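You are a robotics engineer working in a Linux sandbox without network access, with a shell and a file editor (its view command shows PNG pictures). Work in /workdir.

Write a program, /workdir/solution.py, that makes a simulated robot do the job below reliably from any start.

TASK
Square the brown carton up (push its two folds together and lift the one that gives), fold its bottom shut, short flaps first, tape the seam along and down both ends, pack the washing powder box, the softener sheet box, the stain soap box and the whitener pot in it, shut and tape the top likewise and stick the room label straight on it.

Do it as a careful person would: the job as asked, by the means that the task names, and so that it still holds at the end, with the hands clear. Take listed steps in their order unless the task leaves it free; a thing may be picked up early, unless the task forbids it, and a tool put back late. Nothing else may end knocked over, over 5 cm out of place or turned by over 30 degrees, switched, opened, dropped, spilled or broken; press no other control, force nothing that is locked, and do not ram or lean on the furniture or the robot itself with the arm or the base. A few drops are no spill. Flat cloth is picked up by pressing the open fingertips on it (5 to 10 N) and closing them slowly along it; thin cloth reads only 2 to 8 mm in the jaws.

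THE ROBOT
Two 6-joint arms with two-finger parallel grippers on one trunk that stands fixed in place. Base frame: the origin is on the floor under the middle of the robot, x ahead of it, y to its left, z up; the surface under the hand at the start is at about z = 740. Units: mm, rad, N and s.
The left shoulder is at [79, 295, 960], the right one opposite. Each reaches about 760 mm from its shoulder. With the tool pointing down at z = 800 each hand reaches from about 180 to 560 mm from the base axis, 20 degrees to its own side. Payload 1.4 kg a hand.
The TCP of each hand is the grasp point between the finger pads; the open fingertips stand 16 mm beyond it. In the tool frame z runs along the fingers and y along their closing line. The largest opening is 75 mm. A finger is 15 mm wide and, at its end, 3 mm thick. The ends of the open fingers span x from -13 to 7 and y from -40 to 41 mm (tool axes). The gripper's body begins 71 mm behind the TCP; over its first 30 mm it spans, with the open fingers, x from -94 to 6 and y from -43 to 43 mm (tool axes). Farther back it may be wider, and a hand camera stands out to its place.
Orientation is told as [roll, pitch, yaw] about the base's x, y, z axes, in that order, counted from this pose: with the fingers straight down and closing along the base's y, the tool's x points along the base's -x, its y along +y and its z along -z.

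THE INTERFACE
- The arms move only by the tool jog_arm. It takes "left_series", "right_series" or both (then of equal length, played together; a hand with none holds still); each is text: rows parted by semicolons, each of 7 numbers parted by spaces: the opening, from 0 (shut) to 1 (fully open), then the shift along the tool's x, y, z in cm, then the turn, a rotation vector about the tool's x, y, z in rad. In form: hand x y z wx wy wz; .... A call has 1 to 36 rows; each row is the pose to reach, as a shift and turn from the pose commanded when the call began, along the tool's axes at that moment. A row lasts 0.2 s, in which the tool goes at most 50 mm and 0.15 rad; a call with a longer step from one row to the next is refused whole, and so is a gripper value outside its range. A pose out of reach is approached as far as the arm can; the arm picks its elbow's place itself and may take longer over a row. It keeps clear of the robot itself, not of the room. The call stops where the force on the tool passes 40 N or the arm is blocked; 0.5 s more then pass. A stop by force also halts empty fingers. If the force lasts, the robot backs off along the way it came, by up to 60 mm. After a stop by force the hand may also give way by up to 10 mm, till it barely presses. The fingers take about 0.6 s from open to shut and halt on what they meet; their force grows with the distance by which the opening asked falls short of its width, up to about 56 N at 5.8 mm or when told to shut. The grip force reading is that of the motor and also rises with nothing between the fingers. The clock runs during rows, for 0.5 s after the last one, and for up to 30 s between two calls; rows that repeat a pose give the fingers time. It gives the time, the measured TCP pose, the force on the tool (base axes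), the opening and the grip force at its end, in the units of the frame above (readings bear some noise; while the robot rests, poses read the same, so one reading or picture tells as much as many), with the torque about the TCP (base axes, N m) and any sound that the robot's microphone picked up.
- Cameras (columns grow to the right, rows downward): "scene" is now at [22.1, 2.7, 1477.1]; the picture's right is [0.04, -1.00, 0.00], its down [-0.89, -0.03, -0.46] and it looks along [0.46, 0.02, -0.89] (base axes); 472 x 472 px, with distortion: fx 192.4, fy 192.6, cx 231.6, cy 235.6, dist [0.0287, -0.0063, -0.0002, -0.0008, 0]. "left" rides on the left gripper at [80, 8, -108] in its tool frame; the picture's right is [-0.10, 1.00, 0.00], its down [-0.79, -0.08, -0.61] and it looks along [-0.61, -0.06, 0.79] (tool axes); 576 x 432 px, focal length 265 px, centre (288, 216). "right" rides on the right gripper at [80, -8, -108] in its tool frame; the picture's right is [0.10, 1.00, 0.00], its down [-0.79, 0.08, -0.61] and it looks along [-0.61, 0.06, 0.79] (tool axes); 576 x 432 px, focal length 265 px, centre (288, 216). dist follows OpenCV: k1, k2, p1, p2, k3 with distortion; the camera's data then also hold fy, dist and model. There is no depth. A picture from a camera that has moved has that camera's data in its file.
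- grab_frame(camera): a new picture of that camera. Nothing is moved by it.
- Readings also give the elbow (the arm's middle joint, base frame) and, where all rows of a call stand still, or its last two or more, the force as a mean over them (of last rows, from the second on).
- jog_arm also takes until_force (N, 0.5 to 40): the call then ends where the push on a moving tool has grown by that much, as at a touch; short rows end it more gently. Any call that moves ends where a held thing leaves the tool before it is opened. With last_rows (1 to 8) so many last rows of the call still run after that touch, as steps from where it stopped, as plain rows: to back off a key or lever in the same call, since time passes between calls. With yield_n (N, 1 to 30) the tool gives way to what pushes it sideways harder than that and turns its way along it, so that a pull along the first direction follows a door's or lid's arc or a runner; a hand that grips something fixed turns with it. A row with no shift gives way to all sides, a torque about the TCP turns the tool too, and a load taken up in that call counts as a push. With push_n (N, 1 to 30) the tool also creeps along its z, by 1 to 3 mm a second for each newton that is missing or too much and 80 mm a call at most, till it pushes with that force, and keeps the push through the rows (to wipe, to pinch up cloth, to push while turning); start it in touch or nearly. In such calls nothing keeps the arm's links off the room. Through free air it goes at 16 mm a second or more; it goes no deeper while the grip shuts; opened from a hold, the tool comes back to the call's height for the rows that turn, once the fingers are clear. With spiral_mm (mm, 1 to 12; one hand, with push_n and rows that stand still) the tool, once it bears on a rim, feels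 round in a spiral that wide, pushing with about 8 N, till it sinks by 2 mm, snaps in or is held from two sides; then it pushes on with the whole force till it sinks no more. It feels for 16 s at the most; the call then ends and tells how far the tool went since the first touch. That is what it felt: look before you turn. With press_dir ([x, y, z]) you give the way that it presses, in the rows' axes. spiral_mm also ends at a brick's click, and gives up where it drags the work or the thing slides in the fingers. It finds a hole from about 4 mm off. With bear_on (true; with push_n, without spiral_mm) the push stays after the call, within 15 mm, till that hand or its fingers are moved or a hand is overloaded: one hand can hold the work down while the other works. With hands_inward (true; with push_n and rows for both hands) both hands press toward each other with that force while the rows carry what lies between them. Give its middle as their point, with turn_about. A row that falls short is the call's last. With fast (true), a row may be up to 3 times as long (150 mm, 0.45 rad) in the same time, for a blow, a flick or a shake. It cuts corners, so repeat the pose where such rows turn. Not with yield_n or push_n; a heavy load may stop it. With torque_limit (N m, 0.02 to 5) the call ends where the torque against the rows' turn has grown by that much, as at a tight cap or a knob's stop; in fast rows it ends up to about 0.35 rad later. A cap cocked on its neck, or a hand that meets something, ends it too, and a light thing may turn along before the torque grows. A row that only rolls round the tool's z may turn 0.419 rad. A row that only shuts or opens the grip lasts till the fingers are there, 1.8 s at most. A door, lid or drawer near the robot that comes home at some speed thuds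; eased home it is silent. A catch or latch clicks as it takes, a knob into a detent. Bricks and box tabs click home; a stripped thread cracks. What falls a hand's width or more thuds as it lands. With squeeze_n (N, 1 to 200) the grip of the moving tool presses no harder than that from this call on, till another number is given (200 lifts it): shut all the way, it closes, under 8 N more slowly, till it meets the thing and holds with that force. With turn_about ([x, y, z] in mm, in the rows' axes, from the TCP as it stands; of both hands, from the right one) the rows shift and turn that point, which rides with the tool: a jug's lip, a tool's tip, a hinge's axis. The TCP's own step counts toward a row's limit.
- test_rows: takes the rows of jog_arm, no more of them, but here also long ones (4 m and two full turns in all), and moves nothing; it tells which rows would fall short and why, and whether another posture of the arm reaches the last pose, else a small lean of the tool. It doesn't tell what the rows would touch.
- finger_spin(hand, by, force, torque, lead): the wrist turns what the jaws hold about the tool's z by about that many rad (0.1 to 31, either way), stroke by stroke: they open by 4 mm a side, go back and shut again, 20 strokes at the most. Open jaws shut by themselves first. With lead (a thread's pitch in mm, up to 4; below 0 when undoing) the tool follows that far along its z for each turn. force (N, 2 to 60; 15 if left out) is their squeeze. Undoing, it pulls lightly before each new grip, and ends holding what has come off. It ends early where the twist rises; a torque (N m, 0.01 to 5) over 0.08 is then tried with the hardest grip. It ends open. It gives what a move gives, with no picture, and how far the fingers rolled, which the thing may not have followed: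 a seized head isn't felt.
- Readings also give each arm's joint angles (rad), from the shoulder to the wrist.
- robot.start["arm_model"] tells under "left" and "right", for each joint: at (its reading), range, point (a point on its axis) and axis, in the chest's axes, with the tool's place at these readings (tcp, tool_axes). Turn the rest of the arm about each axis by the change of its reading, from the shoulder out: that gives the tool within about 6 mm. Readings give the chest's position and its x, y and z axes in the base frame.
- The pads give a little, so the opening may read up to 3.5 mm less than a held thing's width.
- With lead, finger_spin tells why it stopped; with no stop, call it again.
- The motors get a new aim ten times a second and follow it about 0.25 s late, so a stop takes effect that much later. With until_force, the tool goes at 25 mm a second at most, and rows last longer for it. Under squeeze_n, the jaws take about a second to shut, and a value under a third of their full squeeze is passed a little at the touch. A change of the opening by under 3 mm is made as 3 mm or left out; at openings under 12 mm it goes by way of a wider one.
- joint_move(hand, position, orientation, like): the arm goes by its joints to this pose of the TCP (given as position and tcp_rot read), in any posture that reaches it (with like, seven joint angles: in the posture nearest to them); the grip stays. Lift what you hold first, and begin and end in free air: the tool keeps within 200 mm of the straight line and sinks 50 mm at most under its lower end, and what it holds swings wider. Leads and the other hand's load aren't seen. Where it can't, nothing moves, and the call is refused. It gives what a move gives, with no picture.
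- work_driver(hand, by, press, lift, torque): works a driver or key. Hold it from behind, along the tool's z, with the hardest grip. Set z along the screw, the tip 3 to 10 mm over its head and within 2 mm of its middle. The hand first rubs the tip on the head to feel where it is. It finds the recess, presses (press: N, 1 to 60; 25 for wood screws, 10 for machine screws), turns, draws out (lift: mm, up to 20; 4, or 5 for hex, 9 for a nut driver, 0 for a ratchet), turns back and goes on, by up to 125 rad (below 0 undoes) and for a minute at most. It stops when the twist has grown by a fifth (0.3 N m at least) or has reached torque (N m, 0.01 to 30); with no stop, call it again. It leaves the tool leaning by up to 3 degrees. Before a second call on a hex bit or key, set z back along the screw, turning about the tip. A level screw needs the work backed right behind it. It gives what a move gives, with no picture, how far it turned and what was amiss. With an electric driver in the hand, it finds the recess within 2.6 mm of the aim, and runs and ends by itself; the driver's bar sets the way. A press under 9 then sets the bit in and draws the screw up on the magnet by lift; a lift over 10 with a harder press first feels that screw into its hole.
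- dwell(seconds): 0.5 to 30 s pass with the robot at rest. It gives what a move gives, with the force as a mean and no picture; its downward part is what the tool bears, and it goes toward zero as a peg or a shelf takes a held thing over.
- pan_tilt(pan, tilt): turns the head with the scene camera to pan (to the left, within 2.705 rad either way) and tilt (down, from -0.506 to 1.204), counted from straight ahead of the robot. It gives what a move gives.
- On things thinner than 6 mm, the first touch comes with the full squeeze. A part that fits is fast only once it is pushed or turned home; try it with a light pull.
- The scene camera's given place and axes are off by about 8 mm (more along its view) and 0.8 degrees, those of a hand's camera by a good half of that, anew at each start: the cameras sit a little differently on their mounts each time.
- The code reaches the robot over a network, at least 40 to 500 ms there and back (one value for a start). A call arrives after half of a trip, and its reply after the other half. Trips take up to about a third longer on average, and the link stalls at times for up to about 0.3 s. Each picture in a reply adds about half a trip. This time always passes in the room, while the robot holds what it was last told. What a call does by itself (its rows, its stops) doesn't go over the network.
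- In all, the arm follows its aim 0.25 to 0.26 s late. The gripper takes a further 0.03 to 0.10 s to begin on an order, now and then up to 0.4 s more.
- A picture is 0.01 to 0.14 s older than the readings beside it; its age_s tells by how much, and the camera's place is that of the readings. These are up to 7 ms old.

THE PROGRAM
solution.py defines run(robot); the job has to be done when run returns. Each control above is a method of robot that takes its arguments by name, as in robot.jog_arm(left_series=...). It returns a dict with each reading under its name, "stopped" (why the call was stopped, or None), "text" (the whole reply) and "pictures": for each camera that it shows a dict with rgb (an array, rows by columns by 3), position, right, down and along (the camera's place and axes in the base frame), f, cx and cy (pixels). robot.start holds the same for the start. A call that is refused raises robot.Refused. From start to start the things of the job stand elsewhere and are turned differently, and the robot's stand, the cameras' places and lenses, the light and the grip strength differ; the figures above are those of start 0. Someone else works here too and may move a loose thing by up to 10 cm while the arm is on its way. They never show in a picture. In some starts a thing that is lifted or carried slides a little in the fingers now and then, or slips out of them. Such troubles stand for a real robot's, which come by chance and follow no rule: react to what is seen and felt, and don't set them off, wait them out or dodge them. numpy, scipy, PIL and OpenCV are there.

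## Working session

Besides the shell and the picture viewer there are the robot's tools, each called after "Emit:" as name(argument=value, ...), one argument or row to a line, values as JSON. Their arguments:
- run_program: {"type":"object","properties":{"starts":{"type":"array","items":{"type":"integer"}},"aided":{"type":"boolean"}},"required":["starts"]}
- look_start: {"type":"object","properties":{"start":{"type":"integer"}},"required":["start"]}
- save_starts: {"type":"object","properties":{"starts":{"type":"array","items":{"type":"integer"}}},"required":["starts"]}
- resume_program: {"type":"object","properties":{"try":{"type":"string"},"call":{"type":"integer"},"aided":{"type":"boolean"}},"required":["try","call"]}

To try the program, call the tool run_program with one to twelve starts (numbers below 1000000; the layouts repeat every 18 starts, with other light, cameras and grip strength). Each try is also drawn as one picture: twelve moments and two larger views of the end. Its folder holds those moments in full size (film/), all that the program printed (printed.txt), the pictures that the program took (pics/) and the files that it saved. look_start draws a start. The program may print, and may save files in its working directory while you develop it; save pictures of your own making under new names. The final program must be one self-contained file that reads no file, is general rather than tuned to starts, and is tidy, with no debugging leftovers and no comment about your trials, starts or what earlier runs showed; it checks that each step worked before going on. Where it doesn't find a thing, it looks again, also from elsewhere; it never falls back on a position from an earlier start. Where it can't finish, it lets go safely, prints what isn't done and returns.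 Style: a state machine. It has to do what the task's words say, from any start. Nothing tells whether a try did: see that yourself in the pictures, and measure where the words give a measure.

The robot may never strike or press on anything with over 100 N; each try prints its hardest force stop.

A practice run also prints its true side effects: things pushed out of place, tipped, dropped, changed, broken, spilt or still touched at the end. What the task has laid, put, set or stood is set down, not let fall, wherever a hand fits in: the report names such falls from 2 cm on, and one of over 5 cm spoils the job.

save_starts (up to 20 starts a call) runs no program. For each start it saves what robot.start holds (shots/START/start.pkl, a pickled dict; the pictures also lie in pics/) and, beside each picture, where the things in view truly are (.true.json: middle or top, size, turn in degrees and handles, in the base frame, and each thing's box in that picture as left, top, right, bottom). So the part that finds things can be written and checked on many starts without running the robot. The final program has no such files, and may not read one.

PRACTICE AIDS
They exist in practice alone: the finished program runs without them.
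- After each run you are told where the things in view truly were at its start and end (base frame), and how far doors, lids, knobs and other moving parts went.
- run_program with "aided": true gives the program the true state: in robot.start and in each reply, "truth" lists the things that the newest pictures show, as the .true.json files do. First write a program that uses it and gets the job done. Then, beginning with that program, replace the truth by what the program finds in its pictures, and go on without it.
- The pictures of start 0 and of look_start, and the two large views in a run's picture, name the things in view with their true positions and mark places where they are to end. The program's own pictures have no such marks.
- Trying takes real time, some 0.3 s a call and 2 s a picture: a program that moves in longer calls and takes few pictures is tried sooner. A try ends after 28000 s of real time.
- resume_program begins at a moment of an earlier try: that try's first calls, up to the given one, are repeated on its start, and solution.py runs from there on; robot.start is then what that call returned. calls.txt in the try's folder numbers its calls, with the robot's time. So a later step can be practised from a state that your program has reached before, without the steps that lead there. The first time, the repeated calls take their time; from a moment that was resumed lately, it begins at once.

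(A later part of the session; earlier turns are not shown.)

Emit:
run_program(
  starts=[94,97,98,99,100,101,102,107,112,115,116,117],
  aided=true,
)

```text
start 94: the program ran to its end; ended at 1414 s after 683 calls; force stops 0; side effects: none; picture: runs/146_start94/film.png
truly, at the start (base frame, mm): brown carton middle [338.0, -48.0, 742.0], turned -110.0 degrees; washing powder box middle [328.0, 229.0, 760.0], turned 9.0 degrees; brown carton inside top [299.0, -34.0, 818.0], turned -110.0 degrees; softener sheet box middle [315.0, 313.0, 757.0], turned 9.0 degrees; stain soap box middle [259.0, 397.0, 757.0], turned 9.0 degrees; whitener pot middle [344.0, 410.0, 764.0], turned 9.0 degrees; room label middle [580.0, -457.0, 815.0], turned -79.0 degrees; brown carton left bottom flap middle [273.0, 13.0, 748.0], turned to 0.0 degrees (shut 90.0, open 0.0); brown carton front bottom flap middle [257.0, -19.0, 742.0], turned to 0.0 degrees (shut 90.0, open 0.0); brown carton left wall middle [350.0, -15.0, 748.0], turned to 2.0 degrees (shut 90.0, open 0.0); brown carton back bottom flap middle [206.0, -160.0, 751.0], turned to 0.0 degrees (shut 90.0, open 0.0); brown carton back wall middle [287.0, -189.0, 751.0], turned to 178.0 degrees (shut 90.0, open 0.0); brown carton left top flap middle [428.0, -43.0, 748.0], turned to 0.0 degrees (shut 90.0, open 0.0); brown carton front top flap middle [419.0, -78.0, 742.0], turned to 0.0 degrees (shut 90.0, open 0.0); brown carton back top flap middle [368.0, -219.0, 751.0], turned to 0.0 degrees (shut 90.0, open 0.0); goods tray middle [315.0, 316.0, 746.0], turned 9.0 degrees
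truly, at the end (base frame, mm): brown carton middle [412.0, 46.0, 790.0], turned -15.0 degrees; washing powder box middle [387.0, 10.0, 762.0], turned -14.0 degrees; softener sheet box middle [372.0, -56.0, 759.0], turned -13.0 degrees; stain soap box middle [372.0, -55.0, 785.0], turned 76.0 degrees; whitener pot middle [382.0, 14.0, 798.0], turned 7.0 degrees; room label middle [403.0, 2.0, 840.0], turned -106.0 degrees; red tape gun middle [345.0, -451.0, 769.0], turned -9.0 degrees; goods tray middle [315.0, 316.0, 746.0], turned 9.0 degrees; label feeder middle [606.0, -452.0, 777.0], turned -79.0 degrees
truly, parts that move: brown carton left bottom flap turns from 90 (shut) to 0 (open) degrees: 0 at the start, -18.7 to 155.6 on the way, 89.7 at the end; brown carton front bottom flap turns from 90 (shut) to 0 (open) degrees: 0 at the start, -13.4 to 90.4 on the way, 90 at the end; brown carton left wall turns from 90 (shut) to 0 (open) degrees: 2 at the start, 2 to 135 on the way, 88.1 at the end; brown carton back bottom flap turns from 90 (shut) to 0 (open) degrees: 0 at the start, -2.2 to 90.4 on the way, 90 at the end; brown carton back wall turns from 90 (shut) to 0 (open) degrees: 178 at the start, 45 to 178 on the way, 91.9 at the end; brown carton left top flap turns from 90 (shut) to 0 (open) degrees: 0 at the start, -100.3 to 100.2 on the way, 90 at the end; brown carton front top flap turns from 90 (shut) to 0 (open) degrees: 0 at the start, -2.5 to 90.4 on the way, 90.3 at the end; brown carton back top flap turns from 90 (shut) to 0 (open) degrees: 0 at the start, 0 to 90.5 on the way, 90.2 at the end
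stick_label@639 press_label@660 end@683 clock 1413 real 1787 F(412,46,790) y-15 t90 room l[403,2,840] y-106 t0 [839,840] TODO 0

start 97: the program ran to its end; ended at 1321 s after 697 calls; force stops 0; side effects: none; picture: runs/146_start97/film.png
truly, at the start (base frame, mm): brown carton middle [410.0, -59.0, 742.0], turned -76.0 degrees; washing powder box middle [344.0, 316.0, 760.0], turned -125.0 degrees; brown carton inside top [369.0, -69.0, 818.0], turned -76.0 degrees; softener sheet box middle [413.0, 267.0, 757.0], turned -125.0 degrees; stain soap box middle [512.0, 249.0, 757.0], turned -125.0 degrees; whitener pot middle [463.0, 179.0, 764.0], turned -125.0 degrees; room label middle [641.0, -505.0, 815.0], turned -79.0 degrees; brown carton left bottom flap middle [322.0, -44.0, 748.0], turned to 0.0 degrees (shut 90.0, open 0.0); brown carton front bottom flap middle [326.0, -79.0, 742.0], turned to 0.0 degrees (shut 90.0, open 0.0); brown carton left wall middle [402.0, -25.0, 748.0], turned to 2.0 degrees (shut 90.0, open 0.0); brown carton back bottom flap middle [362.0, -225.0, 751.0], turned to 0.0 degrees (shut 90.0, open 0.0); brown carton back wall middle [446.0, -204.0, 751.0], turned to 178.0 degrees (shut 90.0, open 0.0); brown carton left top flap middle [482.0, -5.0, 748.0], turned to 0.0 degrees (shut 90.0, open 0.0); brown carton front top flap middle [494.0, -38.0, 742.0], turned to 0.0 degrees (shut 90.0, open 0.0); brown carton back top flap middle [530.0, -184.0, 751.0], turned to 0.0 degrees (shut 90.0, open 0.0); goods tray middle [416.0, 265.0, 746.0], turned -125.0 degrees
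truly, at the end (base frame, mm): brown carton middle [407.0, 52.0, 790.0], turned -15.0 degrees; washing powder box middle [379.0, 17.0, 762.0], turned 166.0 degrees; softener sheet box middle [363.0, -50.0, 759.0], turned 167.0 degrees; stain soap box middle [365.0, -50.0, 785.0], turned -105.0 degrees; whitener pot middle [387.0, 13.0, 798.0], turned -129.0 degrees; room label middle [398.0, 5.0, 840.0], turned -106.0 degrees; red tape gun middle [410.0, -406.0, 769.0], turned -6.0 degrees; goods tray middle [416.0, 265.0, 746.0], turned -125.0 degrees
truly, parts that move: brown carton left bottom flap turns from 90 (shut) to 0 (open) degrees: 0 at the start, -18.7 to 154 on the way, 89.7 at the end; brown carton front bottom flap turns from 90 (shut) to 0 (open) degrees: 0 at the start, -12.5 to 90.4 on the way, 90 at the end; brown carton left wall turns from 90 (shut) to 0 (open) degrees: 2 at the start, 2 to 135 on the way, 87.7 at the end; brown carton back bottom flap turns from 90 (shut) to 0 (open) degrees: 0 at the start, -2.4 to 90.4 on the way, 90 at the end; brown carton back wall turns from 90 (shut) to 0 (open) degrees: 178 at the start, 45 to 178 on the way, 92.3 at the end; brown carton left top flap turns from 90 (shut) to 0 (open) degrees: 0 at the start, -100.9 to 116 on the way, 90 at the end; brown carton front top flap turns from 90 (shut) to 0 (open) degrees: 0 at the start, -1.5 to 90.3 on the way, 90.3 at the end; brown carton back top flap turns from 90 (shut) to 0 (open) degrees: 0 at the start, 0 to 90.3 on the way, 90.2 at the end
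pick_good: the whitener pot is not in the hand
stick_label@653 press_label@674 end@697 clock 1320 real 1647 F(407,52,790) y-15 t90 room l[398,5,840] y-106 t0 [839,840] TODO 0

start 98: the program ran to its end; ended at 1339 s after 658 calls; force stops 0; side effects: none; picture: runs/146_start98/film.png
truly, at the start (base frame, mm): brown carton middle [295.0, 4.0, 742.0], turned -113.0 degrees; washing powder box middle [421.0, 340.0, 760.0], turned 116.0 degrees; brown carton inside top [256.0, 20.0, 818.0], turned -113.0 degrees; softener sheet box middle [344.0, 303.0, 757.0], turned 116.0 degrees; stain soap box middle [281.0, 224.0, 757.0], turned 116.0 degrees; whitener pot middle [244.0, 301.0, 764.0], turned 116.0 degrees; room label middle [549.0, -405.0, 815.0], turned -91.0 degrees; goods tray middle [341.0, 301.0, 746.0], turned 116.0 degrees; brown carton left wall middle [309.0, 36.0, 748.0], turned to 2.0 degrees (shut 90.0, open 0.0); brown carton left bottom flap middle [233.0, 68.0, 748.0], turned to 0.0 degrees (shut 90.0, open 0.0); brown carton front bottom flap middle [216.0, 37.0, 742.0], turned to 0.0 degrees (shut 90.0, open 0.0); brown carton back wall middle [236.0, -134.0, 751.0], turned to 178.0 degrees (shut 90.0, open 0.0); brown carton left top flap middle [385.0, 4.0, 748.0], turned to 0.0 degrees (shut 90.0, open 0.0); brown carton front top flap middle [375.0, -30.0, 742.0], turned to 0.0 degrees (shut 90.0, open 0.0); brown carton back bottom flap middle [157.0, -100.0, 751.0], turned to 0.0 degrees (shut 90.0, open 0.0); brown carton back top flap middle [316.0, -168.0, 751.0], turned to 0.0 degrees (shut 90.0, open 0.0)
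truly, at the end (base frame, mm): brown carton middle [411.0, 33.0, 790.0], turned -17.0 degrees; washing powder box middle [385.0, 1.0, 762.0], turned 166.0 degrees; softener sheet box middle [368.0, -70.0, 759.0], turned 164.0 degrees; stain soap box middle [367.0, -65.0, 785.0], turned 75.0 degrees; whitener pot middle [383.0, -1.0, 798.0], turned -170.0 degrees; room label middle [400.0, -15.0, 840.0], turned -108.0 degrees; red tape gun middle [322.0, -403.0, 769.0], turned 2.0 degrees; goods tray middle [341.0, 301.0, 746.0], turned 116.0 degrees; label feeder middle [575.0, -405.0, 777.0], turned -91.0 degrees
truly, parts that move: brown carton left wall turns from 90 (shut) to 0 (open) degrees: 2 at the start, 2 to 135 on the way, 87.8 at the end; brown carton left bottom flap turns from 90 (shut) to 0 (open) degrees: 0 at the start, -19.5 to 153.2 on the way, 89.7 at the end; brown carton front bottom flap turns from 90 (shut) to 0 (open) degrees: 0 at the start, -12.4 to 90.4 on the way, 90 at the end; brown carton back wall turns from 90 (shut) to 0 (open) degrees: 178 at the start, 45 to 178 on the way, 92.2 at the end; brown carton left top flap turns from 90 (shut) to 0 (open) degrees: 0 at the start, -99.6 to 100.3 on the way, 90 at the end; brown carton front top flap turns from 90 (shut) to 0 (open) degrees: 0 at the start, -2 to 90.4 on the way, 90.3 at the end; brown carton back bottom flap turns from 90 (shut) to 0 (open) degrees: 0 at the start, -1.7 to 90.4 on the way, 90 at the end; brown carton back top flap turns from 90 (shut) to 0 (open) degrees: 0 at the start, 0 to 90.3 on the way, 90.2 at the end
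stick_label@615 press_label@635 end@658 clock 1338 real 1691 F(411,33,790) y-17 t90 room l[400,-15,840] y-108 t0 [839,840] TODO 0

start 99: the program ran to its end; ended at 1048 s after 500 calls; force stops 1, the hardest at 44 N; side effects: none; picture: runs/146_start99/film.png
truly, at the start (base frame, mm): brown carton middle [299.0, 5.0, 742.0], turned -90.0 degrees; washing powder box middle [227.0, 293.0, 760.0], turned -71.0 degrees; brown carton inside top [257.0, 5.0, 818.0], turned -90.0 degrees; softener sheet box middle [307.0, 320.0, 757.0], turned -71.0 degrees; stain soap box middle [379.0, 390.0, 757.0], turned -71.0 degrees; whitener pot middle [407.0, 309.0, 764.0], turned -71.0 degrees; room label middle [519.0, -370.0, 815.0], turned -90.0 degrees; brown carton left wall middle [299.0, 40.0, 748.0], turned to 2.0 degrees (shut 90.0, open 0.0); brown carton front bottom flap middle [213.0, 5.0, 742.0], turned to 0.0 degrees (shut 90.0, open 0.0); brown carton left bottom flap middle [217.0, 40.0, 748.0], turned to 0.0 degrees (shut 90.0, open 0.0); goods tray middle [310.0, 321.0, 746.0], turned -71.0 degrees; brown carton back wall middle [299.0, -145.0, 751.0], turned to 178.0 degrees (shut 90.0, open 0.0); brown carton back bottom flap middle [213.0, -145.0, 751.0], turned to 0.0 degrees (shut 90.0, open 0.0); brown carton left top flap middle [382.0, 40.0, 748.0], turned to 0.0 degrees (shut 90.0, open 0.0); brown carton front top flap middle [386.0, 5.0, 742.0], turned to 0.0 degrees (shut 90.0, open 0.0); brown carton back top flap middle [386.0, -145.0, 751.0], turned to 0.0 degrees (shut 90.0, open 0.0)
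truly, at the end (base frame, mm): brown carton middle [354.0, -56.0, 790.0], turned -37.0 degrees; washing powder box middle [321.0, -78.0, 762.0], turned -37.0 degrees; brown carton inside top [308.0, -117.0, 748.0], turned -37.0 degrees; softener sheet box middle [282.0, -135.0, 759.0], turned -38.0 degrees; stain soap box middle [288.0, -130.0, 785.0], turned -126.0 degrees; whitener pot middle [407.0, 309.0, 764.0], turned -71.0 degrees; room label middle [519.0, -370.0, 815.0], turned -90.0 degrees; red tape gun middle [263.0, -436.0, 769.0], turned 52.0 degrees; goods tray middle [310.0, 321.0, 746.0], turned -71.0 degrees; brown carton back top flap middle [268.0, -182.0, 876.0], turned to 1.3 degrees (shut 90.0, open 0.0); brown carton right top flap middle [402.0, -187.0, 872.0], turned to -2.2 degrees (shut 90.0, open 0.0); brown carton back wall middle [267.0, -183.0, 790.0], turned to 92.4 degrees (shut 90.0, open 0.0); brown carton right wall middle [400.0, -186.0, 790.0], turned to 87.6 degrees (shut 90.0, open 0.0); label feeder middle [545.0, -370.0, 777.0], turned -90.0 degrees; brown carton back bottom flap middle [290.0, -152.0, 742.0], turned to 90.0 degrees (shut 90.0, open 0.0); brown carton right bottom flap middle [369.0, -164.0, 745.0], turned to 89.7 degrees (shut 90.0, open 0.0)
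truly, parts that move: brown carton left wall turns from 90 (shut) to 0 (open) degrees: 2 at the start, 2 to 135 on the way, 87.6 at the end; brown carton front bottom flap turns from 90 (shut) to 0 (open) degrees: 0 at the start, -12.8 to 90.4 on the way, 90 at the end; brown carton left bottom flap turns from 90 (shut) to 0 (open) degrees: 0 at the start, -19.2 to 145.1 on the way, 89.7 at the end; brown carton back wall turns from 90 (shut) to 0 (open) degrees: 178 at the start, 45 to 178 on the way, 92.4 at the end; brown carton back bottom flap turns from 90 (shut) to 0 (open) degrees: 0 at the start, -2.3 to 90.4 on the way, 90 at the end; brown carton left top flap turns from 90 (shut) to 0 (open) degrees: 0 at the start, -99.2 to 0.6 on the way, -45.4 at the end; brown carton front top flap turns from 90 (shut) to 0 (open) degrees: 0 at the start, -3.1 to 8.9 on the way, 1.4 at the end; brown carton back top flap turns from 90 (shut) to 0 (open) degrees: 0 at the start, -1.5 to 3.4 on the way, 1.3 at the end
shift_good: the arm was stopped: stopped in row 2 (left hand): the force on the tool passed its limit at 44 N (the readings are from after the stop); the commanded pose is now the measured one
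check_good: the open carton is not as it should be
check_good: the open carton is not as it should be
check_good: the open carton is not as it should be
check_good: the open carton is not as it should be
check_good: the open carton is not as it should be
check_good: the open carton is not as it should be
check_good: the open carton is not as it should be
back_off@493 give_up@496 end@500 clock 1048 real 1158 mid(310,-119,790) y-37 t90 bBf=90 lw=87 rBf=89 TODO 4

start 100: the program ran to its end; ended at 1214 s after 669 calls; force stops 0; side effects: none; picture: runs/146_start100/film.png
truly, at the start (base frame, mm): washing powder box middle [458.0, 327.0, 760.0], turned -125.0 degrees; brown carton inside top [401.0, -102.0, 818.0], turned -70.0 degrees; softener sheet box middle [528.0, 278.0, 757.0], turned -125.0 degrees; stain soap box middle [627.0, 260.0, 757.0], turned -125.0 degrees; whitener pot middle [577.0, 190.0, 764.0], turned -125.0 degrees; room label middle [722.0, -501.0, 815.0], turned -92.0 degrees; brown carton back bottom flap middle [412.0, -258.0, 751.0], turned to 0.0 degrees (shut 90.0, open 0.0); brown carton front bottom flap middle [359.0, -118.0, 742.0], turned to 0.0 degrees (shut 90.0, open 0.0); brown carton back wall middle [493.0, -228.0, 751.0], turned to 178.0 degrees (shut 90.0, open 0.0); brown carton left bottom flap middle [351.0, -84.0, 748.0], turned to 0.0 degrees (shut 90.0, open 0.0); brown carton left wall middle [428.0, -55.0, 748.0], turned to 2.0 degrees (shut 90.0, open 0.0); brown carton back top flap middle [574.0, -198.0, 751.0], turned to 0.0 degrees (shut 90.0, open 0.0); brown carton front top flap middle [521.0, -57.0, 742.0], turned to 0.0 degrees (shut 90.0, open 0.0); brown carton left top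 flap middle [505.0, -26.0, 748.0], turned to 0.0 degrees (shut 90.0, open 0.0); red tape gun middle [492.0, -486.0, 769.0], turned 4.0 degrees; goods tray middle [530.0, 276.0, 746.0], turned -125.0 degrees
truly, at the end (base frame, mm): brown carton middle [417.0, 39.0, 790.0], turned -19.0 degrees; washing powder box middle [392.0, 5.0, 762.0], turned 163.0 degrees; softener sheet box middle [376.0, -60.0, 760.0], turned 162.0 degrees; stain soap box middle [369.0, -57.0, 786.0], turned -110.0 degrees; whitener pot middle [395.0, 4.0, 798.0], turned -130.0 degrees; room label middle [411.0, -11.0, 840.0], turned -110.0 degrees; red tape gun middle [491.0, -486.0, 769.0], turned 4.0 degrees; goods tray middle [530.0, 276.0, 746.0], turned -125.0 degrees
truly, parts that move: brown carton back bottom flap turns from 90 (shut) to 0 (open) degrees: 0 at the start, -3.5 to 90.3 on the way, 90 at the end; brown carton front bottom flap turns from 90 (shut) to 0 (open) degrees: 0 at the start, -12.7 to 90.4 on the way, 90 at the end; brown carton back wall turns from 90 (shut) to 0 (open) degrees: 178 at the start, 45 to 178 on the way, 92.4 at the end; brown carton left bottom flap turns from 90 (shut) to 0 (open) degrees: 0 at the start, -18.7 to 151.8 on the way, 89.7 at the end; brown carton left wall turns from 90 (shut) to 0 (open) degrees: 2 at the start, 2 to 135 on the way, 87.6 at the end; brown carton back top flap turns from 90 (shut) to 0 (open) degrees: 0 at the start, -0.1 to 90.3 on the way, 90.2 at the end; brown carton front top flap turns from 90 (shut) to 0 (open) degrees: 0 at the start, -2.2 to 90.4 on the way, 90.3 at the end; brown carton left top flap turns from 90 (shut) to 0 (open) degrees: 0 at the start, -99.7 to 113.5 on the way, 90 at the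 end
stick_label@625 press_label@646 end@669 clock 1214 real 1550 F(417,39,790) y-19 t90 room l[411,-11,840] y-110 t0 [839,840] TODO 0

start 101: the program ran to its end; ended at 1288 s after 668 calls; force stops 0; side effects: none; picture: runs/146_start101/film.png
truly, at the start (base frame, mm): brown carton middle [417.0, 17.0, 742.0], turned -82.0 degrees; washing powder box middle [493.0, 278.0, 760.0], turned 6.0 degrees; brown carton inside top [376.0, 11.0, 818.0], turned -82.0 degrees; softener sheet box middle [485.0, 363.0, 757.0], turned 6.0 degrees; stain soap box middle [433.0, 449.0, 757.0], turned 6.0 degrees; whitener pot middle [518.0, 457.0, 764.0], turned 6.0 degrees; room label middle [632.0, -403.0, 815.0], turned -91.0 degrees; brown carton front bottom flap middle [332.0, 4.0, 742.0], turned to 0.0 degrees (shut 90.0, open 0.0); brown carton left bottom flap middle [331.0, 40.0, 748.0], turned to 0.0 degrees (shut 90.0, open 0.0); brown carton back bottom flap middle [354.0, -144.0, 751.0], turned to 0.0 degrees (shut 90.0, open 0.0); brown carton left wall middle [412.0, 52.0, 748.0], turned to 2.0 degrees (shut 90.0, open 0.0); brown carton back wall middle [439.0, -131.0, 751.0], turned to 178.0 degrees (shut 90.0, open 0.0); brown carton left top flap middle [494.0, 64.0, 748.0], turned to 0.0 degrees (shut 90.0, open 0.0); brown carton front top flap middle [503.0, 29.0, 742.0], turned to 0.0 degrees (shut 90.0, open 0.0); brown carton back top flap middle [525.0, -119.0, 751.0], turned to 0.0 degrees (shut 90.0, open 0.0); goods tray middle [484.0, 366.0, 746.0], turned 6.0 degrees
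truly, at the end (base frame, mm): brown carton middle [434.0, 45.0, 790.0], turned -14.0 degrees; washing powder box middle [409.0, 10.0, 762.0], turned -13.0 degrees; softener sheet box middle [394.0, -58.0, 759.0], turned -13.0 degrees; stain soap box middle [395.0, -56.0, 785.0], turned 76.0 degrees; whitener pot middle [408.0, 8.0, 798.0], turned 18.0 degrees; room label middle [432.0, 0.0, 840.0], turned -105.0 degrees; red tape gun middle [414.0, -402.0, 769.0], turned 22.0 degrees; goods tray middle [484.0, 366.0, 746.0], turned 6.0 degrees
truly, parts that move: brown carton front bottom flap turns from 90 (shut) to 0 (open) degrees: 0 at the start, -13.9 to 90.5 on the way, 90 at the end; brown carton left bottom flap turns from 90 (shut) to 0 (open) degrees: 0 at the start, -18.5 to 155.6 on the way, 89.7 at the end; brown carton back bottom flap turns from 90 (shut) to 0 (open) degrees: 0 at the start, -1.5 to 90.5 on the way, 90 at the end; brown carton left wall turns from 90 (shut) to 0 (open) degrees: 2 at the start, 2 to 135 on the way, 88.1 at the end; brown carton back wall turns from 90 (shut) to 0 (open) degrees: 178 at the start, 45 to 178 on the way, 91.9 at the end; brown carton left top flap turns from 90 (shut) to 0 (open) degrees: 0 at the start, -101.6 to 100.3 on the way, 90 at the end; brown carton front top flap turns from 90 (shut) to 0 (open) degrees: 0 at the start, -1.3 to 90.4 on the way, 90.3 at the end; brown carton back top flap turns from 90 (shut) to 0 (open) degrees: 0 at the start, 0 to 90.4 on the way, 90.2 at the end
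stick_label@625 press_label@645 end@668 clock 1288 real 1633 F(434,45,790) y-14 t90 room l[432,0,840] y-105 t0 [839,840] TODO 0

start 102: the program ran to its end; ended at 1265 s after 670 calls; force stops 0; side effects: none; picture: runs/146_start102/film.png
truly, at the start (base frame, mm): brown carton middle [335.0, 14.0, 742.0], turned -97.0 degrees; washing powder box middle [558.0, 283.0, 760.0], turned 77.0 degrees; brown carton inside top [293.0, 19.0, 818.0], turned -97.0 degrees; softener sheet box middle [475.0, 302.0, 757.0], turned 77.0 degrees; stain soap box middle [377.0, 280.0, 757.0], turned 77.0 degrees; whitener pot middle [396.0, 364.0, 764.0], turned 77.0 degrees; room label middle [576.0, -403.0, 815.0], turned -82.0 degrees; brown carton back bottom flap middle [230.0, -124.0, 751.0], turned to 0.0 degrees (shut 90.0, open 0.0); brown carton back wall middle [316.0, -135.0, 751.0], turned to 178.0 degrees (shut 90.0, open 0.0); brown carton front bottom flap middle [249.0, 24.0, 742.0], turned to 0.0 degrees (shut 90.0, open 0.0); brown carton left bottom flap middle [257.0, 59.0, 748.0], turned to 0.0 degrees (shut 90.0, open 0.0); brown carton left wall middle [339.0, 48.0, 748.0], turned to 2.0 degrees (shut 90.0, open 0.0); brown carton back top flap middle [402.0, -146.0, 751.0], turned to 0.0 degrees (shut 90.0, open 0.0); brown carton front top flap middle [420.0, 3.0, 742.0], turned to 0.0 degrees (shut 90.0, open 0.0); brown carton left top flap middle [421.0, 38.0, 748.0], turned to 0.0 degrees (shut 90.0, open 0.0); red tape gun middle [341.0, -372.0, 769.0], turned -3.0 degrees
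truly, at the end (base frame, mm): brown carton middle [430.0, 62.0, 790.0], turned -19.0 degrees; washing powder box middle [407.0, 25.0, 763.0], turned 161.0 degrees; brown carton inside top [405.0, -11.0, 748.0], turned -19.0 degrees; softener sheet box middle [383.0, -40.0, 759.0], turned 161.0 degrees; stain soap box middle [384.0, -38.0, 785.0], turned 71.0 degrees; whitener pot middle [400.0, 29.0, 799.0], turned 70.0 degrees; room label middle [421.0, 15.0, 840.0], turned -109.0 degrees; red tape gun middle [343.0, -370.0, 769.0], turned -2.0 degrees; goods tray middle [473.0, 302.0, 746.0], turned 77.0 degrees; label feeder middle [602.0, -399.0, 777.0], turned -82.0 degrees
truly, parts that move: brown carton back bottom flap turns from 90 (shut) to 0 (open) degrees: 0 at the start, -0.6 to 90.5 on the way, 90 at the end; brown carton back wall turns from 90 (shut) to 0 (open) degrees: 178 at the start, 45 to 178 on the way, 91.8 at the end; brown carton front bottom flap turns from 90 (shut) to 0 (open) degrees: 0 at the start, -13.9 to 90.5 on the way, 90 at the end; brown carton left bottom flap turns from 90 (shut) to 0 (open) degrees: 0 at the start, -18.6 to 153.6 on the way, 89.7 at the end; brown carton left wall turns from 90 (shut) to 0 (open) degrees: 2 at the start, 2 to 135 on the way, 88.2 at the end; brown carton back top flap turns from 90 (shut) to 0 (open) degrees: 0 at the start, 0 to 90.4 on the way, 90.3 at the end; brown carton front top flap turns from 90 (shut) to 0 (open) degrees: 0 at the start, -1.4 to 90.4 on the way, 90.3 at the end; brown carton left top flap turns from 90 (shut) to 0 (open) degrees: 0 at the start, -99.2 to 100.2 on the way, 90 at the end
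stick_label@627 press_label@648 end@670 clock 1265 real 1561 F(430,62,790) y-19 t90 room l[421,15,840] y-109 t0 [839,840] TODO 0

start 107: the program ran to its end; ended at 1214 s after 660 calls; force stops 0; side effects: none; picture: runs/146_start107/film.png
truly, at the start (base frame, mm): brown carton middle [430.0, -36.0, 742.0], turned -93.0 degrees; washing powder box middle [553.0, 327.0, 760.0], turned 108.0 degrees; brown carton inside top [388.0, -34.0, 818.0], turned -93.0 degrees; softener sheet box middle [472.0, 300.0, 757.0], turned 108.0 degrees; stain soap box middle [399.0, 230.0, 757.0], turned 108.0 degrees; whitener pot middle [372.0, 312.0, 764.0], turned 108.0 degrees; room label middle [691.0, -385.0, 815.0], turned -106.0 degrees; brown carton back bottom flap middle [337.0, -182.0, 751.0], turned to 0.0 degrees (shut 90.0, open 0.0); brown carton front bottom flap middle [344.0, -32.0, 742.0], turned to 0.0 degrees (shut 90.0, open 0.0); brown carton left bottom flap middle [349.0, 3.0, 748.0], turned to 0.0 degrees (shut 90.0, open 0.0); brown carton back wall middle [423.0, -186.0, 751.0], turned to 178.0 degrees (shut 90.0, open 0.0); brown carton left wall middle [432.0, -1.0, 748.0], turned to 2.0 degrees (shut 90.0, open 0.0); goods tray middle [469.0, 299.0, 746.0], turned 108.0 degrees; brown carton back top flap middle [509.0, -190.0, 751.0], turned to 0.0 degrees (shut 90.0, open 0.0); brown carton front top flap middle [516.0, -40.0, 742.0], turned to 0.0 degrees (shut 90.0, open 0.0); brown carton left top flap middle [514.0, -5.0, 748.0], turned to 0.0 degrees (shut 90.0, open 0.0)
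truly, at the end (base frame, mm): brown carton middle [410.0, 24.0, 790.0], turned -18.0 degrees; washing powder box middle [385.0, -11.0, 762.0], turned 162.0 degrees; softener sheet box middle [365.0, -77.0, 759.0], turned 162.0 degrees; stain soap box middle [366.0, -73.0, 785.0], turned 72.0 degrees; whitener pot middle [383.0, -12.0, 798.0], turned 107.0 degrees; room label middle [404.0, -23.0, 840.0], turned -110.0 degrees; red tape gun middle [463.0, -423.0, 769.0], turned 2.0 degrees; goods tray middle [469.0, 299.0, 746.0], turned 108.0 degrees; brown carton back wall middle [365.0, -123.0, 790.0], turned to 91.0 degrees (shut 90.0, open 0.0)
truly, parts that move: brown carton back bottom flap turns from 90 (shut) to 0 (open) degrees: 0 at the start, -2.4 to 90.5 on the way, 90 at the end; brown carton front bottom flap turns from 90 (shut) to 0 (open) degrees: 0 at the start, -13.8 to 90.5 on the way, 90 at the end; brown carton left bottom flap turns from 90 (shut) to 0 (open) degrees: 0 at the start, -18.7 to 153.1 on the way, 89.7 at the end; brown carton back wall turns from 90 (shut) to 0 (open) degrees: 178 at the start, 45 to 178 on the way, 91 at the end; brown carton left wall turns from 90 (shut) to 0 (open) degrees: 2 at the start, 2 to 135 on the way, 89 at the end; brown carton back top flap turns from 90 (shut) to 0 (open) degrees: 0 at the start, 0 to 90.3 on the way, 90.3 at the end; brown carton front top flap turns from 90 (shut) to 0 (open) degrees: 0 at the start, -3.3 to 90.3 on the way, 90.3 at the end; brown carton left top flap turns from 90 (shut) to 0 (open) degrees: 0 at the start, -102.7 to 100.2 on the way, 89.9 at the end
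stick_label@617 press_label@636 end@660 clock 1214 real 1547 mid(387,-49,790) y-18 t90 room l[404,-23,840] y-110 t0 [839,840] TODO 0

start 112: the program ran to its end; ended at 1333 s after 674 calls; force stops 0; side effects: none; picture: runs/146_start112/film.png
truly, at the start (base frame, mm): brown carton middle [338.0, -48.0, 742.0], turned -110.0 degrees; washing powder box middle [328.0, 229.0, 760.0], turned 9.0 degrees; brown carton inside top [299.0, -34.0, 818.0], turned -110.0 degrees; softener sheet box middle [315.0, 313.0, 757.0], turned 9.0 degrees; stain soap box middle [259.0, 397.0, 757.0], turned 9.0 degrees; whitener pot middle [344.0, 410.0, 764.0], turned 9.0 degrees; room label middle [580.0, -457.0, 815.0], turned -79.0 degrees; brown carton left bottom flap middle [273.0, 13.0, 748.0], turned to 0.0 degrees (shut 90.0, open 0.0); brown carton front bottom flap middle [257.0, -19.0, 742.0], turned to 0.0 degrees (shut 90.0, open 0.0); brown carton left wall middle [350.0, -15.0, 748.0], turned to 2.0 degrees (shut 90.0, open 0.0); brown carton back bottom flap middle [206.0, -160.0, 751.0], turned to 0.0 degrees (shut 90.0, open 0.0); brown carton back wall middle [287.0, -189.0, 751.0], turned to 178.0 degrees (shut 90.0, open 0.0); brown carton left top flap middle [428.0, -43.0, 748.0], turned to 0.0 degrees (shut 90.0, open 0.0); brown carton front top flap middle [419.0, -78.0, 742.0], turned to 0.0 degrees (shut 90.0, open 0.0); goods tray middle [315.0, 316.0, 746.0], turned 9.0 degrees; brown carton back top flap middle [368.0, -219.0, 751.0], turned to 0.0 degrees (shut 90.0, open 0.0)
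truly, at the end (base frame, mm): brown carton middle [411.0, 43.0, 790.0], turned -15.0 degrees; washing powder box middle [388.0, 8.0, 762.0], turned -14.0 degrees; softener sheet box middle [368.0, -61.0, 759.0], turned -11.0 degrees; stain soap box middle [370.0, -61.0, 785.0], turned 79.0 degrees; whitener pot middle [388.0, 2.0, 798.0], turned 28.0 degrees; room label middle [399.0, -3.0, 840.0], turned -107.0 degrees; red tape gun middle [345.0, -451.0, 769.0], turned -10.0 degrees; goods tray middle [315.0, 316.0, 746.0], turned 9.0 degrees; label feeder middle [606.0, -452.0, 777.0], turned -79.0 degrees
truly, parts that move: brown carton left bottom flap turns from 90 (shut) to 0 (open) degrees: 0 at the start, -18.2 to 157.9 on the way, 89.7 at the end; brown carton front bottom flap turns from 90 (shut) to 0 (open) degrees: 0 at the start, -13.4 to 90.7 on the way, 90 at the end; brown carton left wall turns from 90 (shut) to 0 (open) degrees: 2 at the start, 2 to 135 on the way, 88.9 at the end; brown carton back bottom flap turns from 90 (shut) to 0 (open) degrees: 0 at the start, -1.5 to 90.8 on the way, 90 at the end; brown carton back wall turns from 90 (shut) to 0 (open) degrees: 178 at the start, 45 to 178 on the way, 91.1 at the end; brown carton left top flap turns from 90 (shut) to 0 (open) degrees: 0 at the start, -102.7 to 110.8 on the way, 90 at the end; brown carton front top flap turns from 90 (shut) to 0 (open) degrees: 0 at the start, -2 to 90.4 on the way, 90.3 at the end; brown carton back top flap turns from 90 (shut) to 0 (open) degrees: 0 at the start, 0 to 90.4 on the way, 90.2 at the end
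stick_label@631 press_label@651 end@674 clock 1333 real 1698 F(411,43,790) y-15 t90 room l[399,-3,840] y-107 t0 [839,840] TODO 0

start 115: the program ran to its end; ended at 1429 s after 682 calls; force stops 0; side effects: none; picture: runs/146_start115/film.png
truly, at the start (base frame, mm): brown carton middle [410.0, -59.0, 742.0], turned -76.0 degrees; washing powder box middle [344.0, 316.0, 760.0], turned -125.0 degrees; brown carton inside top [369.0, -69.0, 818.0], turned -76.0 degrees; softener sheet box middle [413.0, 267.0, 757.0], turned -125.0 degrees; stain soap box middle [512.0, 249.0, 757.0], turned -125.0 degrees; whitener pot middle [463.0, 179.0, 764.0], turned -125.0 degrees; room label middle [641.0, -505.0, 815.0], turned -79.0 degrees; brown carton left bottom flap middle [322.0, -44.0, 748.0], turned to 0.0 degrees (shut 90.0, open 0.0); brown carton front bottom flap middle [326.0, -79.0, 742.0], turned to 0.0 degrees (shut 90.0, open 0.0); brown carton left wall middle [402.0, -25.0, 748.0], turned to 2.0 degrees (shut 90.0, open 0.0); brown carton back bottom flap middle [362.0, -225.0, 751.0], turned to 0.0 degrees (shut 90.0, open 0.0); brown carton back wall middle [446.0, -204.0, 751.0], turned to 178.0 degrees (shut 90.0, open 0.0); brown carton left top flap middle [482.0, -5.0, 748.0], turned to 0.0 degrees (shut 90.0, open 0.0); brown carton front top flap middle [494.0, -38.0, 742.0], turned to 0.0 degrees (shut 90.0, open 0.0); brown carton back top flap middle [530.0, -184.0, 751.0], turned to 0.0 degrees (shut 90.0, open 0.0); goods tray middle [416.0, 265.0, 746.0], turned -125.0 degrees
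truly, at the end (base frame, mm): brown carton middle [428.0, 29.0, 790.0], turned -16.0 degrees; washing powder box middle [402.0, -7.0, 762.0], turned 166.0 degrees; softener sheet box middle [386.0, -74.0, 759.0], turned 166.0 degrees; stain soap box middle [385.0, -73.0, 785.0], turned -105.0 degrees; whitener pot middle [404.0, -6.0, 798.0], turned -112.0 degrees; room label middle [419.0, -19.0, 840.0], turned -108.0 degrees; red tape gun middle [411.0, -405.0, 769.0], turned -5.0 degrees; goods tray middle [416.0, 265.0, 746.0], turned -125.0 degrees
truly, parts that move: brown carton left bottom flap turns from 90 (shut) to 0 (open) degrees: 0 at the start, -18.6 to 148.6 on the way, 89.7 at the end; brown carton front bottom flap turns from 90 (shut) to 0 (open) degrees: 0 at the start, -14.1 to 90.5 on the way, 90 at the end; brown carton left wall turns from 90 (shut) to 0 (open) degrees: 2 at the start, 2 to 135 on the way, 88.5 at the end; brown carton back bottom flap turns from 90 (shut) to 0 (open) degrees: 0 at the start, -1.4 to 90.5 on the way, 90 at the end; brown carton back wall turns from 90 (shut) to 0 (open) degrees: 178 at the start, 45 to 178 on the way, 91.5 at the end; brown carton left top flap turns from 90 (shut) to 0 (open) degrees: 0 at the start, -100.4 to 100.2 on the way, 90 at the end; brown carton front top flap turns from 90 (shut) to 0 (open) degrees: 0 at the start, -2.4 to 90.3 on the way, 90.3 at the end; brown carton back top flap turns from 90 (shut) to 0 (open) degrees: 0 at the start, 0 to 90.3 on the way, 90.2 at the end
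stick_label@638 press_label@659 end@682 clock 1428 real 1825 F(428,29,790) y-16 t90 room l[419,-19,840] y-108 t0 [839,840] TODO 0

start 116: the program ran to its end; ended at 1447 s after 686 calls; force stops 0; side effects: none; picture: runs/146_start116/film.png
truly, at the start (base frame, mm): brown carton middle [295.0, 4.0, 742.0], turned -113.0 degrees; washing powder box middle [421.0, 340.0, 760.0], turned 116.0 degrees; brown carton inside top [256.0, 20.0, 818.0], turned -113.0 degrees; softener sheet box middle [344.0, 303.0, 757.0], turned 116.0 degrees; stain soap box middle [281.0, 224.0, 757.0], turned 116.0 degrees; whitener pot middle [244.0, 301.0, 764.0], turned 116.0 degrees; room label middle [549.0, -405.0, 815.0], turned -91.0 degrees; goods tray middle [341.0, 301.0, 746.0], turned 116.0 degrees; brown carton left wall middle [309.0, 36.0, 748.0], turned to 2.0 degrees (shut 90.0, open 0.0); brown carton front bottom flap middle [216.0, 37.0, 742.0], turned to 0.0 degrees (shut 90.0, open 0.0); brown carton left bottom flap middle [233.0, 68.0, 748.0], turned to 0.0 degrees (shut 90.0, open 0.0); brown carton back wall middle [236.0, -134.0, 751.0], turned to 178.0 degrees (shut 90.0, open 0.0); brown carton back bottom flap middle [157.0, -100.0, 751.0], turned to 0.0 degrees (shut 90.0, open 0.0); brown carton front top flap middle [375.0, -30.0, 742.0], turned to 0.0 degrees (shut 90.0, open 0.0); brown carton left top flap middle [385.0, 4.0, 748.0], turned to 0.0 degrees (shut 90.0, open 0.0); brown carton back top flap middle [316.0, -168.0, 751.0], turned to 0.0 degrees (shut 90.0, open 0.0)
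truly, at the end (base frame, mm): brown carton middle [390.0, 33.0, 790.0], turned -16.0 degrees; washing powder box middle [370.0, -5.0, 763.0], turned 165.0 degrees; softener sheet box middle [352.0, -72.0, 759.0], turned 165.0 degrees; stain soap box middle [356.0, -69.0, 785.0], turned 77.0 degrees; whitener pot middle [366.0, -4.0, 799.0], turned -167.0 degrees; room label middle [385.0, -17.0, 840.0], turned -108.0 degrees; red tape gun middle [323.0, -404.0, 769.0], turned 2.0 degrees; goods tray middle [341.0, 301.0, 746.0], turned 116.0 degrees; label feeder middle [575.0, -405.0, 777.0], turned -91.0 degrees; brown carton back wall middle [351.0, -116.0, 790.0], turned to 91.5 degrees (shut 90.0, open 0.0)
truly, parts that move: brown carton left wall turns from 90 (shut) to 0 (open) degrees: 2 at the start, 2 to 135 on the way, 88.5 at the end; brown carton front bottom flap turns from 90 (shut) to 0 (open) degrees: 0 at the start, -11.9 to 90.6 on the way, 90 at the end; brown carton left bottom flap turns from 90 (shut) to 0 (open) degrees: 0 at the start, -19.1 to 157.6 on the way, 89.7 at the end; brown carton back wall turns from 90 (shut) to 0 (open) degrees: 178 at the start, 45 to 178 on the way, 91.5 at the end; brown carton back bottom flap turns from 90 (shut) to 0 (open) degrees: 0 at the start, -2.3 to 90.6 on the way, 90 at the end; brown carton front top flap turns from 90 (shut) to 0 (open) degrees: 0 at the start, -1.5 to 90.3 on the way, 90.3 at the end; brown carton left top flap turns from 90 (shut) to 0 (open) degrees: 0 at the start, -101.2 to 100.2 on the way, 90 at the end; brown carton back top flap turns from 90 (shut) to 0 (open) degrees: 0 at the start, 0 to 90.4 on the way, 90.3 at the end
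stick_label@642 press_label@662 end@686 clock 1446 real 1854 mid(370,-41,790) y-16 t90 room l[385,-17,840] y-108 t0 [839,840] TODO 0

start 117: the program ran to its end; ended at 993 s after 518 calls; force stops 0; side effects: none; picture: runs/146_start117/film.png
truly, at the start (base frame, mm): brown carton middle [299.0, 5.0, 742.0], turned -90.0 degrees; washing powder box middle [227.0, 293.0, 760.0], turned -71.0 degrees; brown carton inside top [257.0, 5.0, 818.0], turned -90.0 degrees; softener sheet box middle [307.0, 320.0, 757.0], turned -71.0 degrees; stain soap box middle [379.0, 390.0, 757.0], turned -71.0 degrees; whitener pot middle [407.0, 309.0, 764.0], turned -71.0 degrees; room label middle [519.0, -370.0, 815.0], turned -90.0 degrees; brown carton left wall middle [299.0, 40.0, 748.0], turned to 2.0 degrees (shut 90.0, open 0.0); brown carton front bottom flap middle [213.0, 5.0, 742.0], turned to 0.0 degrees (shut 90.0, open 0.0); brown carton back wall middle [299.0, -145.0, 751.0], turned to 178.0 degrees (shut 90.0, open 0.0); brown carton left bottom flap middle [217.0, 40.0, 748.0], turned to 0.0 degrees (shut 90.0, open 0.0); brown carton back bottom flap middle [213.0, -145.0, 751.0], turned to 0.0 degrees (shut 90.0, open 0.0); brown carton front top flap middle [386.0, 5.0, 742.0], turned to 0.0 degrees (shut 90.0, open 0.0); goods tray middle [310.0, 321.0, 746.0], turned -71.0 degrees; brown carton left top flap middle [382.0, 40.0, 748.0], turned to 0.0 degrees (shut 90.0, open 0.0); brown carton back top flap middle [386.0, -145.0, 751.0], turned to 0.0 degrees (shut 90.0, open 0.0)
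truly, at the end (base frame, mm): brown carton middle [352.0, -99.0, 790.0], turned -19.0 degrees; washing powder box middle [329.0, -121.0, 762.0], turned -19.0 degrees; softener sheet box middle [308.0, -168.0, 759.0], turned -19.0 degrees; stain soap box middle [318.0, -169.0, 785.0], turned -109.0 degrees; whitener pot middle [407.0, 309.0, 764.0], turned -71.0 degrees; room label middle [519.0, -370.0, 815.0], turned -90.0 degrees; red tape gun middle [283.0, -416.0, 769.0], turned 56.0 degrees; brown carton back top flap middle [307.0, -246.0, 876.0], turned to 1.0 degrees (shut 90.0, open 0.0); goods tray middle [310.0, 321.0, 746.0], turned -71.0 degrees; brown carton back wall middle [307.0, -246.0, 790.0], turned to 92.4 degrees (shut 90.0, open 0.0); brown carton right top flap middle [436.0, -210.0, 872.0], turned to -2.4 degrees (shut 90.0, open 0.0); brown carton left top flap middle [194.0, -127.0, 856.0], turned to -54.9 degrees (shut 90.0, open 0.0); brown carton back bottom flap middle [319.0, -210.0, 742.0], turned to 90.1 degrees (shut 90.0, open 0.0); brown carton right wall middle [435.0, -210.0, 790.0], turned to 87.6 degrees (shut 90.0, open 0.0); brown carton left wall middle [224.0, -136.0, 790.0], turned to 87.6 degrees (shut 90.0, open 0.0); label feeder middle [545.0, -370.0, 777.0], turned -90.0 degrees
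truly, parts that move: brown carton left wall turns from 90 (shut) to 0 (open) degrees: 2 at the start, 2 to 135 on the way, 87.6 at the end; brown carton front bottom flap turns from 90 (shut) to 0 (open) degrees: 0 at the start, -13.5 to 90.5 on the way, 90.1 at the end; brown carton back wall turns from 90 (shut) to 0 (open) degrees: 178 at the start, 45 to 178 on the way, 92.4 at the end; brown carton left bottom flap turns from 90 (shut) to 0 (open) degrees: 0 at the start, -19.4 to 154.7 on the way, 89.8 at the end; brown carton back bottom flap turns from 90 (shut) to 0 (open) degrees: 0 at the start, -1.3 to 90.4 on the way, 90.1 at the end; brown carton front top flap turns from 90 (shut) to 0 (open) degrees: 0 at the start, -3.9 to 9.6 on the way, -0.9 at the end; brown carton left top flap turns from 90 (shut) to 0 (open) degrees: 0 at the start, -97.6 to 0.4 on the way, -54.9 at the end; brown carton back top flap turns from 90 (shut) to 0 (open) degrees: 0 at the start, 0 to 2 on the way, 1 at the end
pick_good: the stain soap box is not to be seen
shift_good: no free way for the left hand
check_good: the open carton is not as it should be
check_good: the open carton is not as it should be
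check_good: the open carton is not as it should be
check_good: the open carton is not as it should be
check_good: the open carton is not as it should be
check_good: the open carton is not as it should be
check_good: the open carton is not as it should be
back_off@511 give_up@514 end@518 clock 993 real 1102 mid(329,-172,790) y-19 t90 bBf=90 ltf=-54 lw=87 TODO 4
```

```bash
cd /workdir; for s in 99 117; do cat runs/146_start$s/marks.txt | sed 's/.*bend_near/bend_near/'; echo; done; awk '/== .* bend_near/{f=1} f' runs/146_start99/log.txt | grep -E "^==|seen|good |shift_goo|look_into|plan" | cut -c1-210 | head -50
```

```text
bend_near_flap_out@331 pick_good@349 stow_good@361 check_good@371 pick_good@374 stow_good@383 check_good@393 pick_good@396 stow_good@405 check_good@415 pick_good@418 shift_good@421 pick_good@433 shift_good@436 pick_good@445 shift_good@447 back_off@450 check_good@454 back_off@457 check_good@460 back_off@463 check_good@466 back_off@469 check_good@472 back_off@475 check_good@478 back_off@481 check_good@484 back_off@487 check_good@490 back_off@493 give_up@496
bend_near_flap_out@321 pick_good@339 stow_good@351 check_good@361 pick_good@364 stow_good@372 check_good@381 pick_good@384 stow_good@392 check_good@402 pick_good@405 back_off@414 check_good@418 pick_good@421 shift_good@430 pick_good@441 shift_good@443 pick_good@452 shift_good@454 pick_good@466 shift_good@468 back_off@468 check_good@472 back_off@475 check_good@478 back_off@481 check_good@484 back_off@487 check_good@490 back_off@493 check_good@496 back_off@499 check_good@502 back_off@505 check_good@508 back_off@511 give_up@514
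== 331 bend_near_flap_out clock 684
347 look_into:2032 l[310,-19,1026] e[1,1,3] r1 w75 F9 mid(398,-52,790) y-18 t90 fBf=90 lBf=89 ltf=-56 lw=87
   seen [401.7 -44.8 792. ] yaw -17.3 corner 90.0 [-65,0,0,0] 
== 349 pick_good clock 718
   good wash [226.4 293.3 -70.2] ([227.0, 293.0, 760.0], -71.0)
   good soft [307.9 322.2 -70.7] ([307.0, 320.0, 757.0], -71.0)
   good stai [379.5 390.6  19. ] ([379.0, 390.0, 757.0], -71.0)
   good whit [407.  313.1 -89.5] ([407.0, 309.0, 764.0], -71.0)
   good wash [217.2 294.1 -71. ] ([227.0, 293.0, 760.0], -71.0)
== 361 stow_good clock 747
== 371 check_good clock 768
372 look_into:2032 l[309,-17,1017] e[-1,-1,-6] r1 w75 F11 mid(399,-51,790) y-18 t90 fBf=90 lBf=89 ltf=-56 lw=87
   seen [402.8 -43.3 792. ] yaw -17.3 corner 90.0 [-67,0,0,0] 
== 374 pick_good clock 770
   good soft [298.7 324.6 -70.8] ([307.0, 320.0, 757.0], -71.0)
== 383 stow_good clock 789
== 393 check_good clock 809
394 look_into:2032 l[312,-14,1025] e[1,0,3] r1 w75 F11 mid(399,-51,790) y-18 t90 bBf=90 fBf=90 lBf=89 ltf=-56 lw=87
   seen [402.2 -43.4 792. ] yaw -17.2 corner 90.0 [-65,0,0,0] wash[395,-8,762]y-18t3 soft[375,-76,759]y-19t3 stai[379,390,757]y-71t0 whit[407,309,764]y-71t0
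== 396 pick_good clock 812
   good stai [371.5 399.6  19.3] ([379.0, 390.0, 757.0], -71.0)
== 405 stow_good clock 832
== 415 check_good clock 852
416 look_into:2032 l[311,-14,1024] e[1,0,2] r0 w75 F12 mid(399,-51,790) y-18 t90 bBf=90 fBf=90 lBf=89 ltf=-56 lw=87
   seen [402.1 -43.7 792. ] yaw -17.3 corner 90.0 [-65,0,0,0] wash[395,-8,762]y-18t3 soft[375,-76,759]y-19t3 stai[375,-72,785]y-108t3 whit[407,309,764]y-71t0
== 418 pick_good clock 855
   good stai [391.4 -68.4 -10.8] ([375.0, -72.0, 785.0], -108.0)
   good whit [407.2 313.2 -90.1] ([407.0, 309.0, 764.0], -71.0)
== 421 shift_good clock 866
423 shift_goo:2122 l[390,-74,854] e[-1,1,4] r0 w2 F15 wash[395,-8,762]y-18t3 soft[375,-76,759]y-19t3 stai[375,-72,785]y-108t3 whit[407,309,764]y-71t0
424 shift_goo:2123 l[389,-73,816] e[-2,1,6] r1 w2 F2 wash[395,-8,762]y-18t3 soft[375,-76,759]y-19t3 stai[375,-72,785]y-108t3 whit[407,309,764]y-71t0
425 shift_goo:2123 l[391,-74,798] e[-2,1,16] r0 w2 F10 wash[395,-8,762]y-18t3 soft[375,-76,759]y-19t3 stai[375,-72,785]y-108t3 whit[407,309,764]y-71t0
426 shift_goo:2123 l[391,-74,798] e[-2,1,24] r0 w2 F12 wash[395,-8,762]y-18t3 soft[375,-76,759]y-19t3 stai[375,-72,785]y-108t3 whit[407,309,764]y-71t0
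427 shift_goo:2124 l[390,-74,795] e[-3,1,43] r1 w2 F22 wash[395,-8,762]y-18t3 soft[375,-76,759]y-19t3 stai[375,-73,784]y-108t3 whit[407,309,764]y-71t0
428 shift_goo:2124 l[391,-73,793] e[-3,-9,42] r2 w2 F19 wash[395,-8,762]y-18t3 soft[375,-76,759]y-19t3 stai[376,-73,784]y-108t3 whit[407,309,764]y-71t0
429 shift_goo:2124 l[392,-72,794] e[-3,-21,43] r4 w2 F21 wash[395,-8,762]y-18t3 soft[376,-76,759]y-19t3 stai[377,-72,784]y-108t3 whit[407,309,764]y-71t0
430 shift_goo:2124 l[392,-69,793] e[-2,-35,40] r7 w2 F20 wash[395,-8,762]y-18t3 soft[376,-75,759]y-19t3 stai[377,-72,784]y-108t3 whit[407,309,764]y-71t0
431 shift_goo:2124 l[402,-50,793] e[9,-39,35] r9 w2 F17 wash[405,9,762]y-17t3 soft[387,-58,759]y-18t3 stai[389,-54,784]y-106t3 whit[407,309,764]y-71t0
432 shift_goo:2124 l[403,-48,794] e[16,-43,32] r10 w2 F16 wash[405,9,762]y-17t3 soft[387,-58,759]y-18t3 stai[391,-52,784]y-106t3 whit[407,309,764]y-71t0
433 shift_goo:2126 l[406,-53,881] e[3,-5,-3] r1 w2 F3 wash[405,9,762]y-17t3 soft[387,-58,759]y-18t3 stai[391,-51,785]y-106t3 whit[407,309,764]y-71t0
== 433 pick_good clock 891
   good stai [414.4  54.6 -10.5] ([399.0, 49.0, 785.0], -105.0)
   good whit [407.3 313.1 -88.4] ([407.0, 309.0, 764.0], -71.0)
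== 436 shift_good clock 900
437 shift_goo:2122 l[418,53,851] e[1,3,1] r1 w2 F7 wash[386,11,762]y-26t3 soft[358,-52,759]y-27t3 stai[363,-46,785]y-115t3 whit[407,309,764]y-71t0
438 shift_goo:2123 l[414,53,811] e[-3,3,1] r1 w2 F2 wash[385,10,762]y-27t3 soft[357,-54,759]y-27t3 stai[362,-48,785]y-115t3 whit[407,309,764]y-71t0
439 shift_goo:2123 l[418,50,787] e[-1,3,3] r1 w2 F2 wash[385,10,762]y-27t3 soft[357,-54,759]y-27t3 stai[362,-48,785]y-115t3 whit[407,309,764]y-71t0
440 shift_goo:2124 l[412,55,760] e[-7,8,-8] r3 w2 F7 wash[385,10,762]y-27t3 soft[357,-54,759]y-27t3 stai[362,-48,785]y-115t3 whit[407,309,764]y-71t0
441 shift_goo:2124 l[409,64,759] e[-7,9,-9] r4 w2 F11 wash[385,10,762]y-27t3 soft[357,-54,759]y-27t3 stai[362,-48,785]y-115t3 whit[407,309,764]y-71t0
442 shift_goo:2124 l[402,75,758] e[-7,9,-10] r4 w2 F10 wash[379,17,762]y-25t3 soft[354,-47,759]y-25t3 stai[358,-41,785]y-113t3 whit[407,309,764]y-71t0
```

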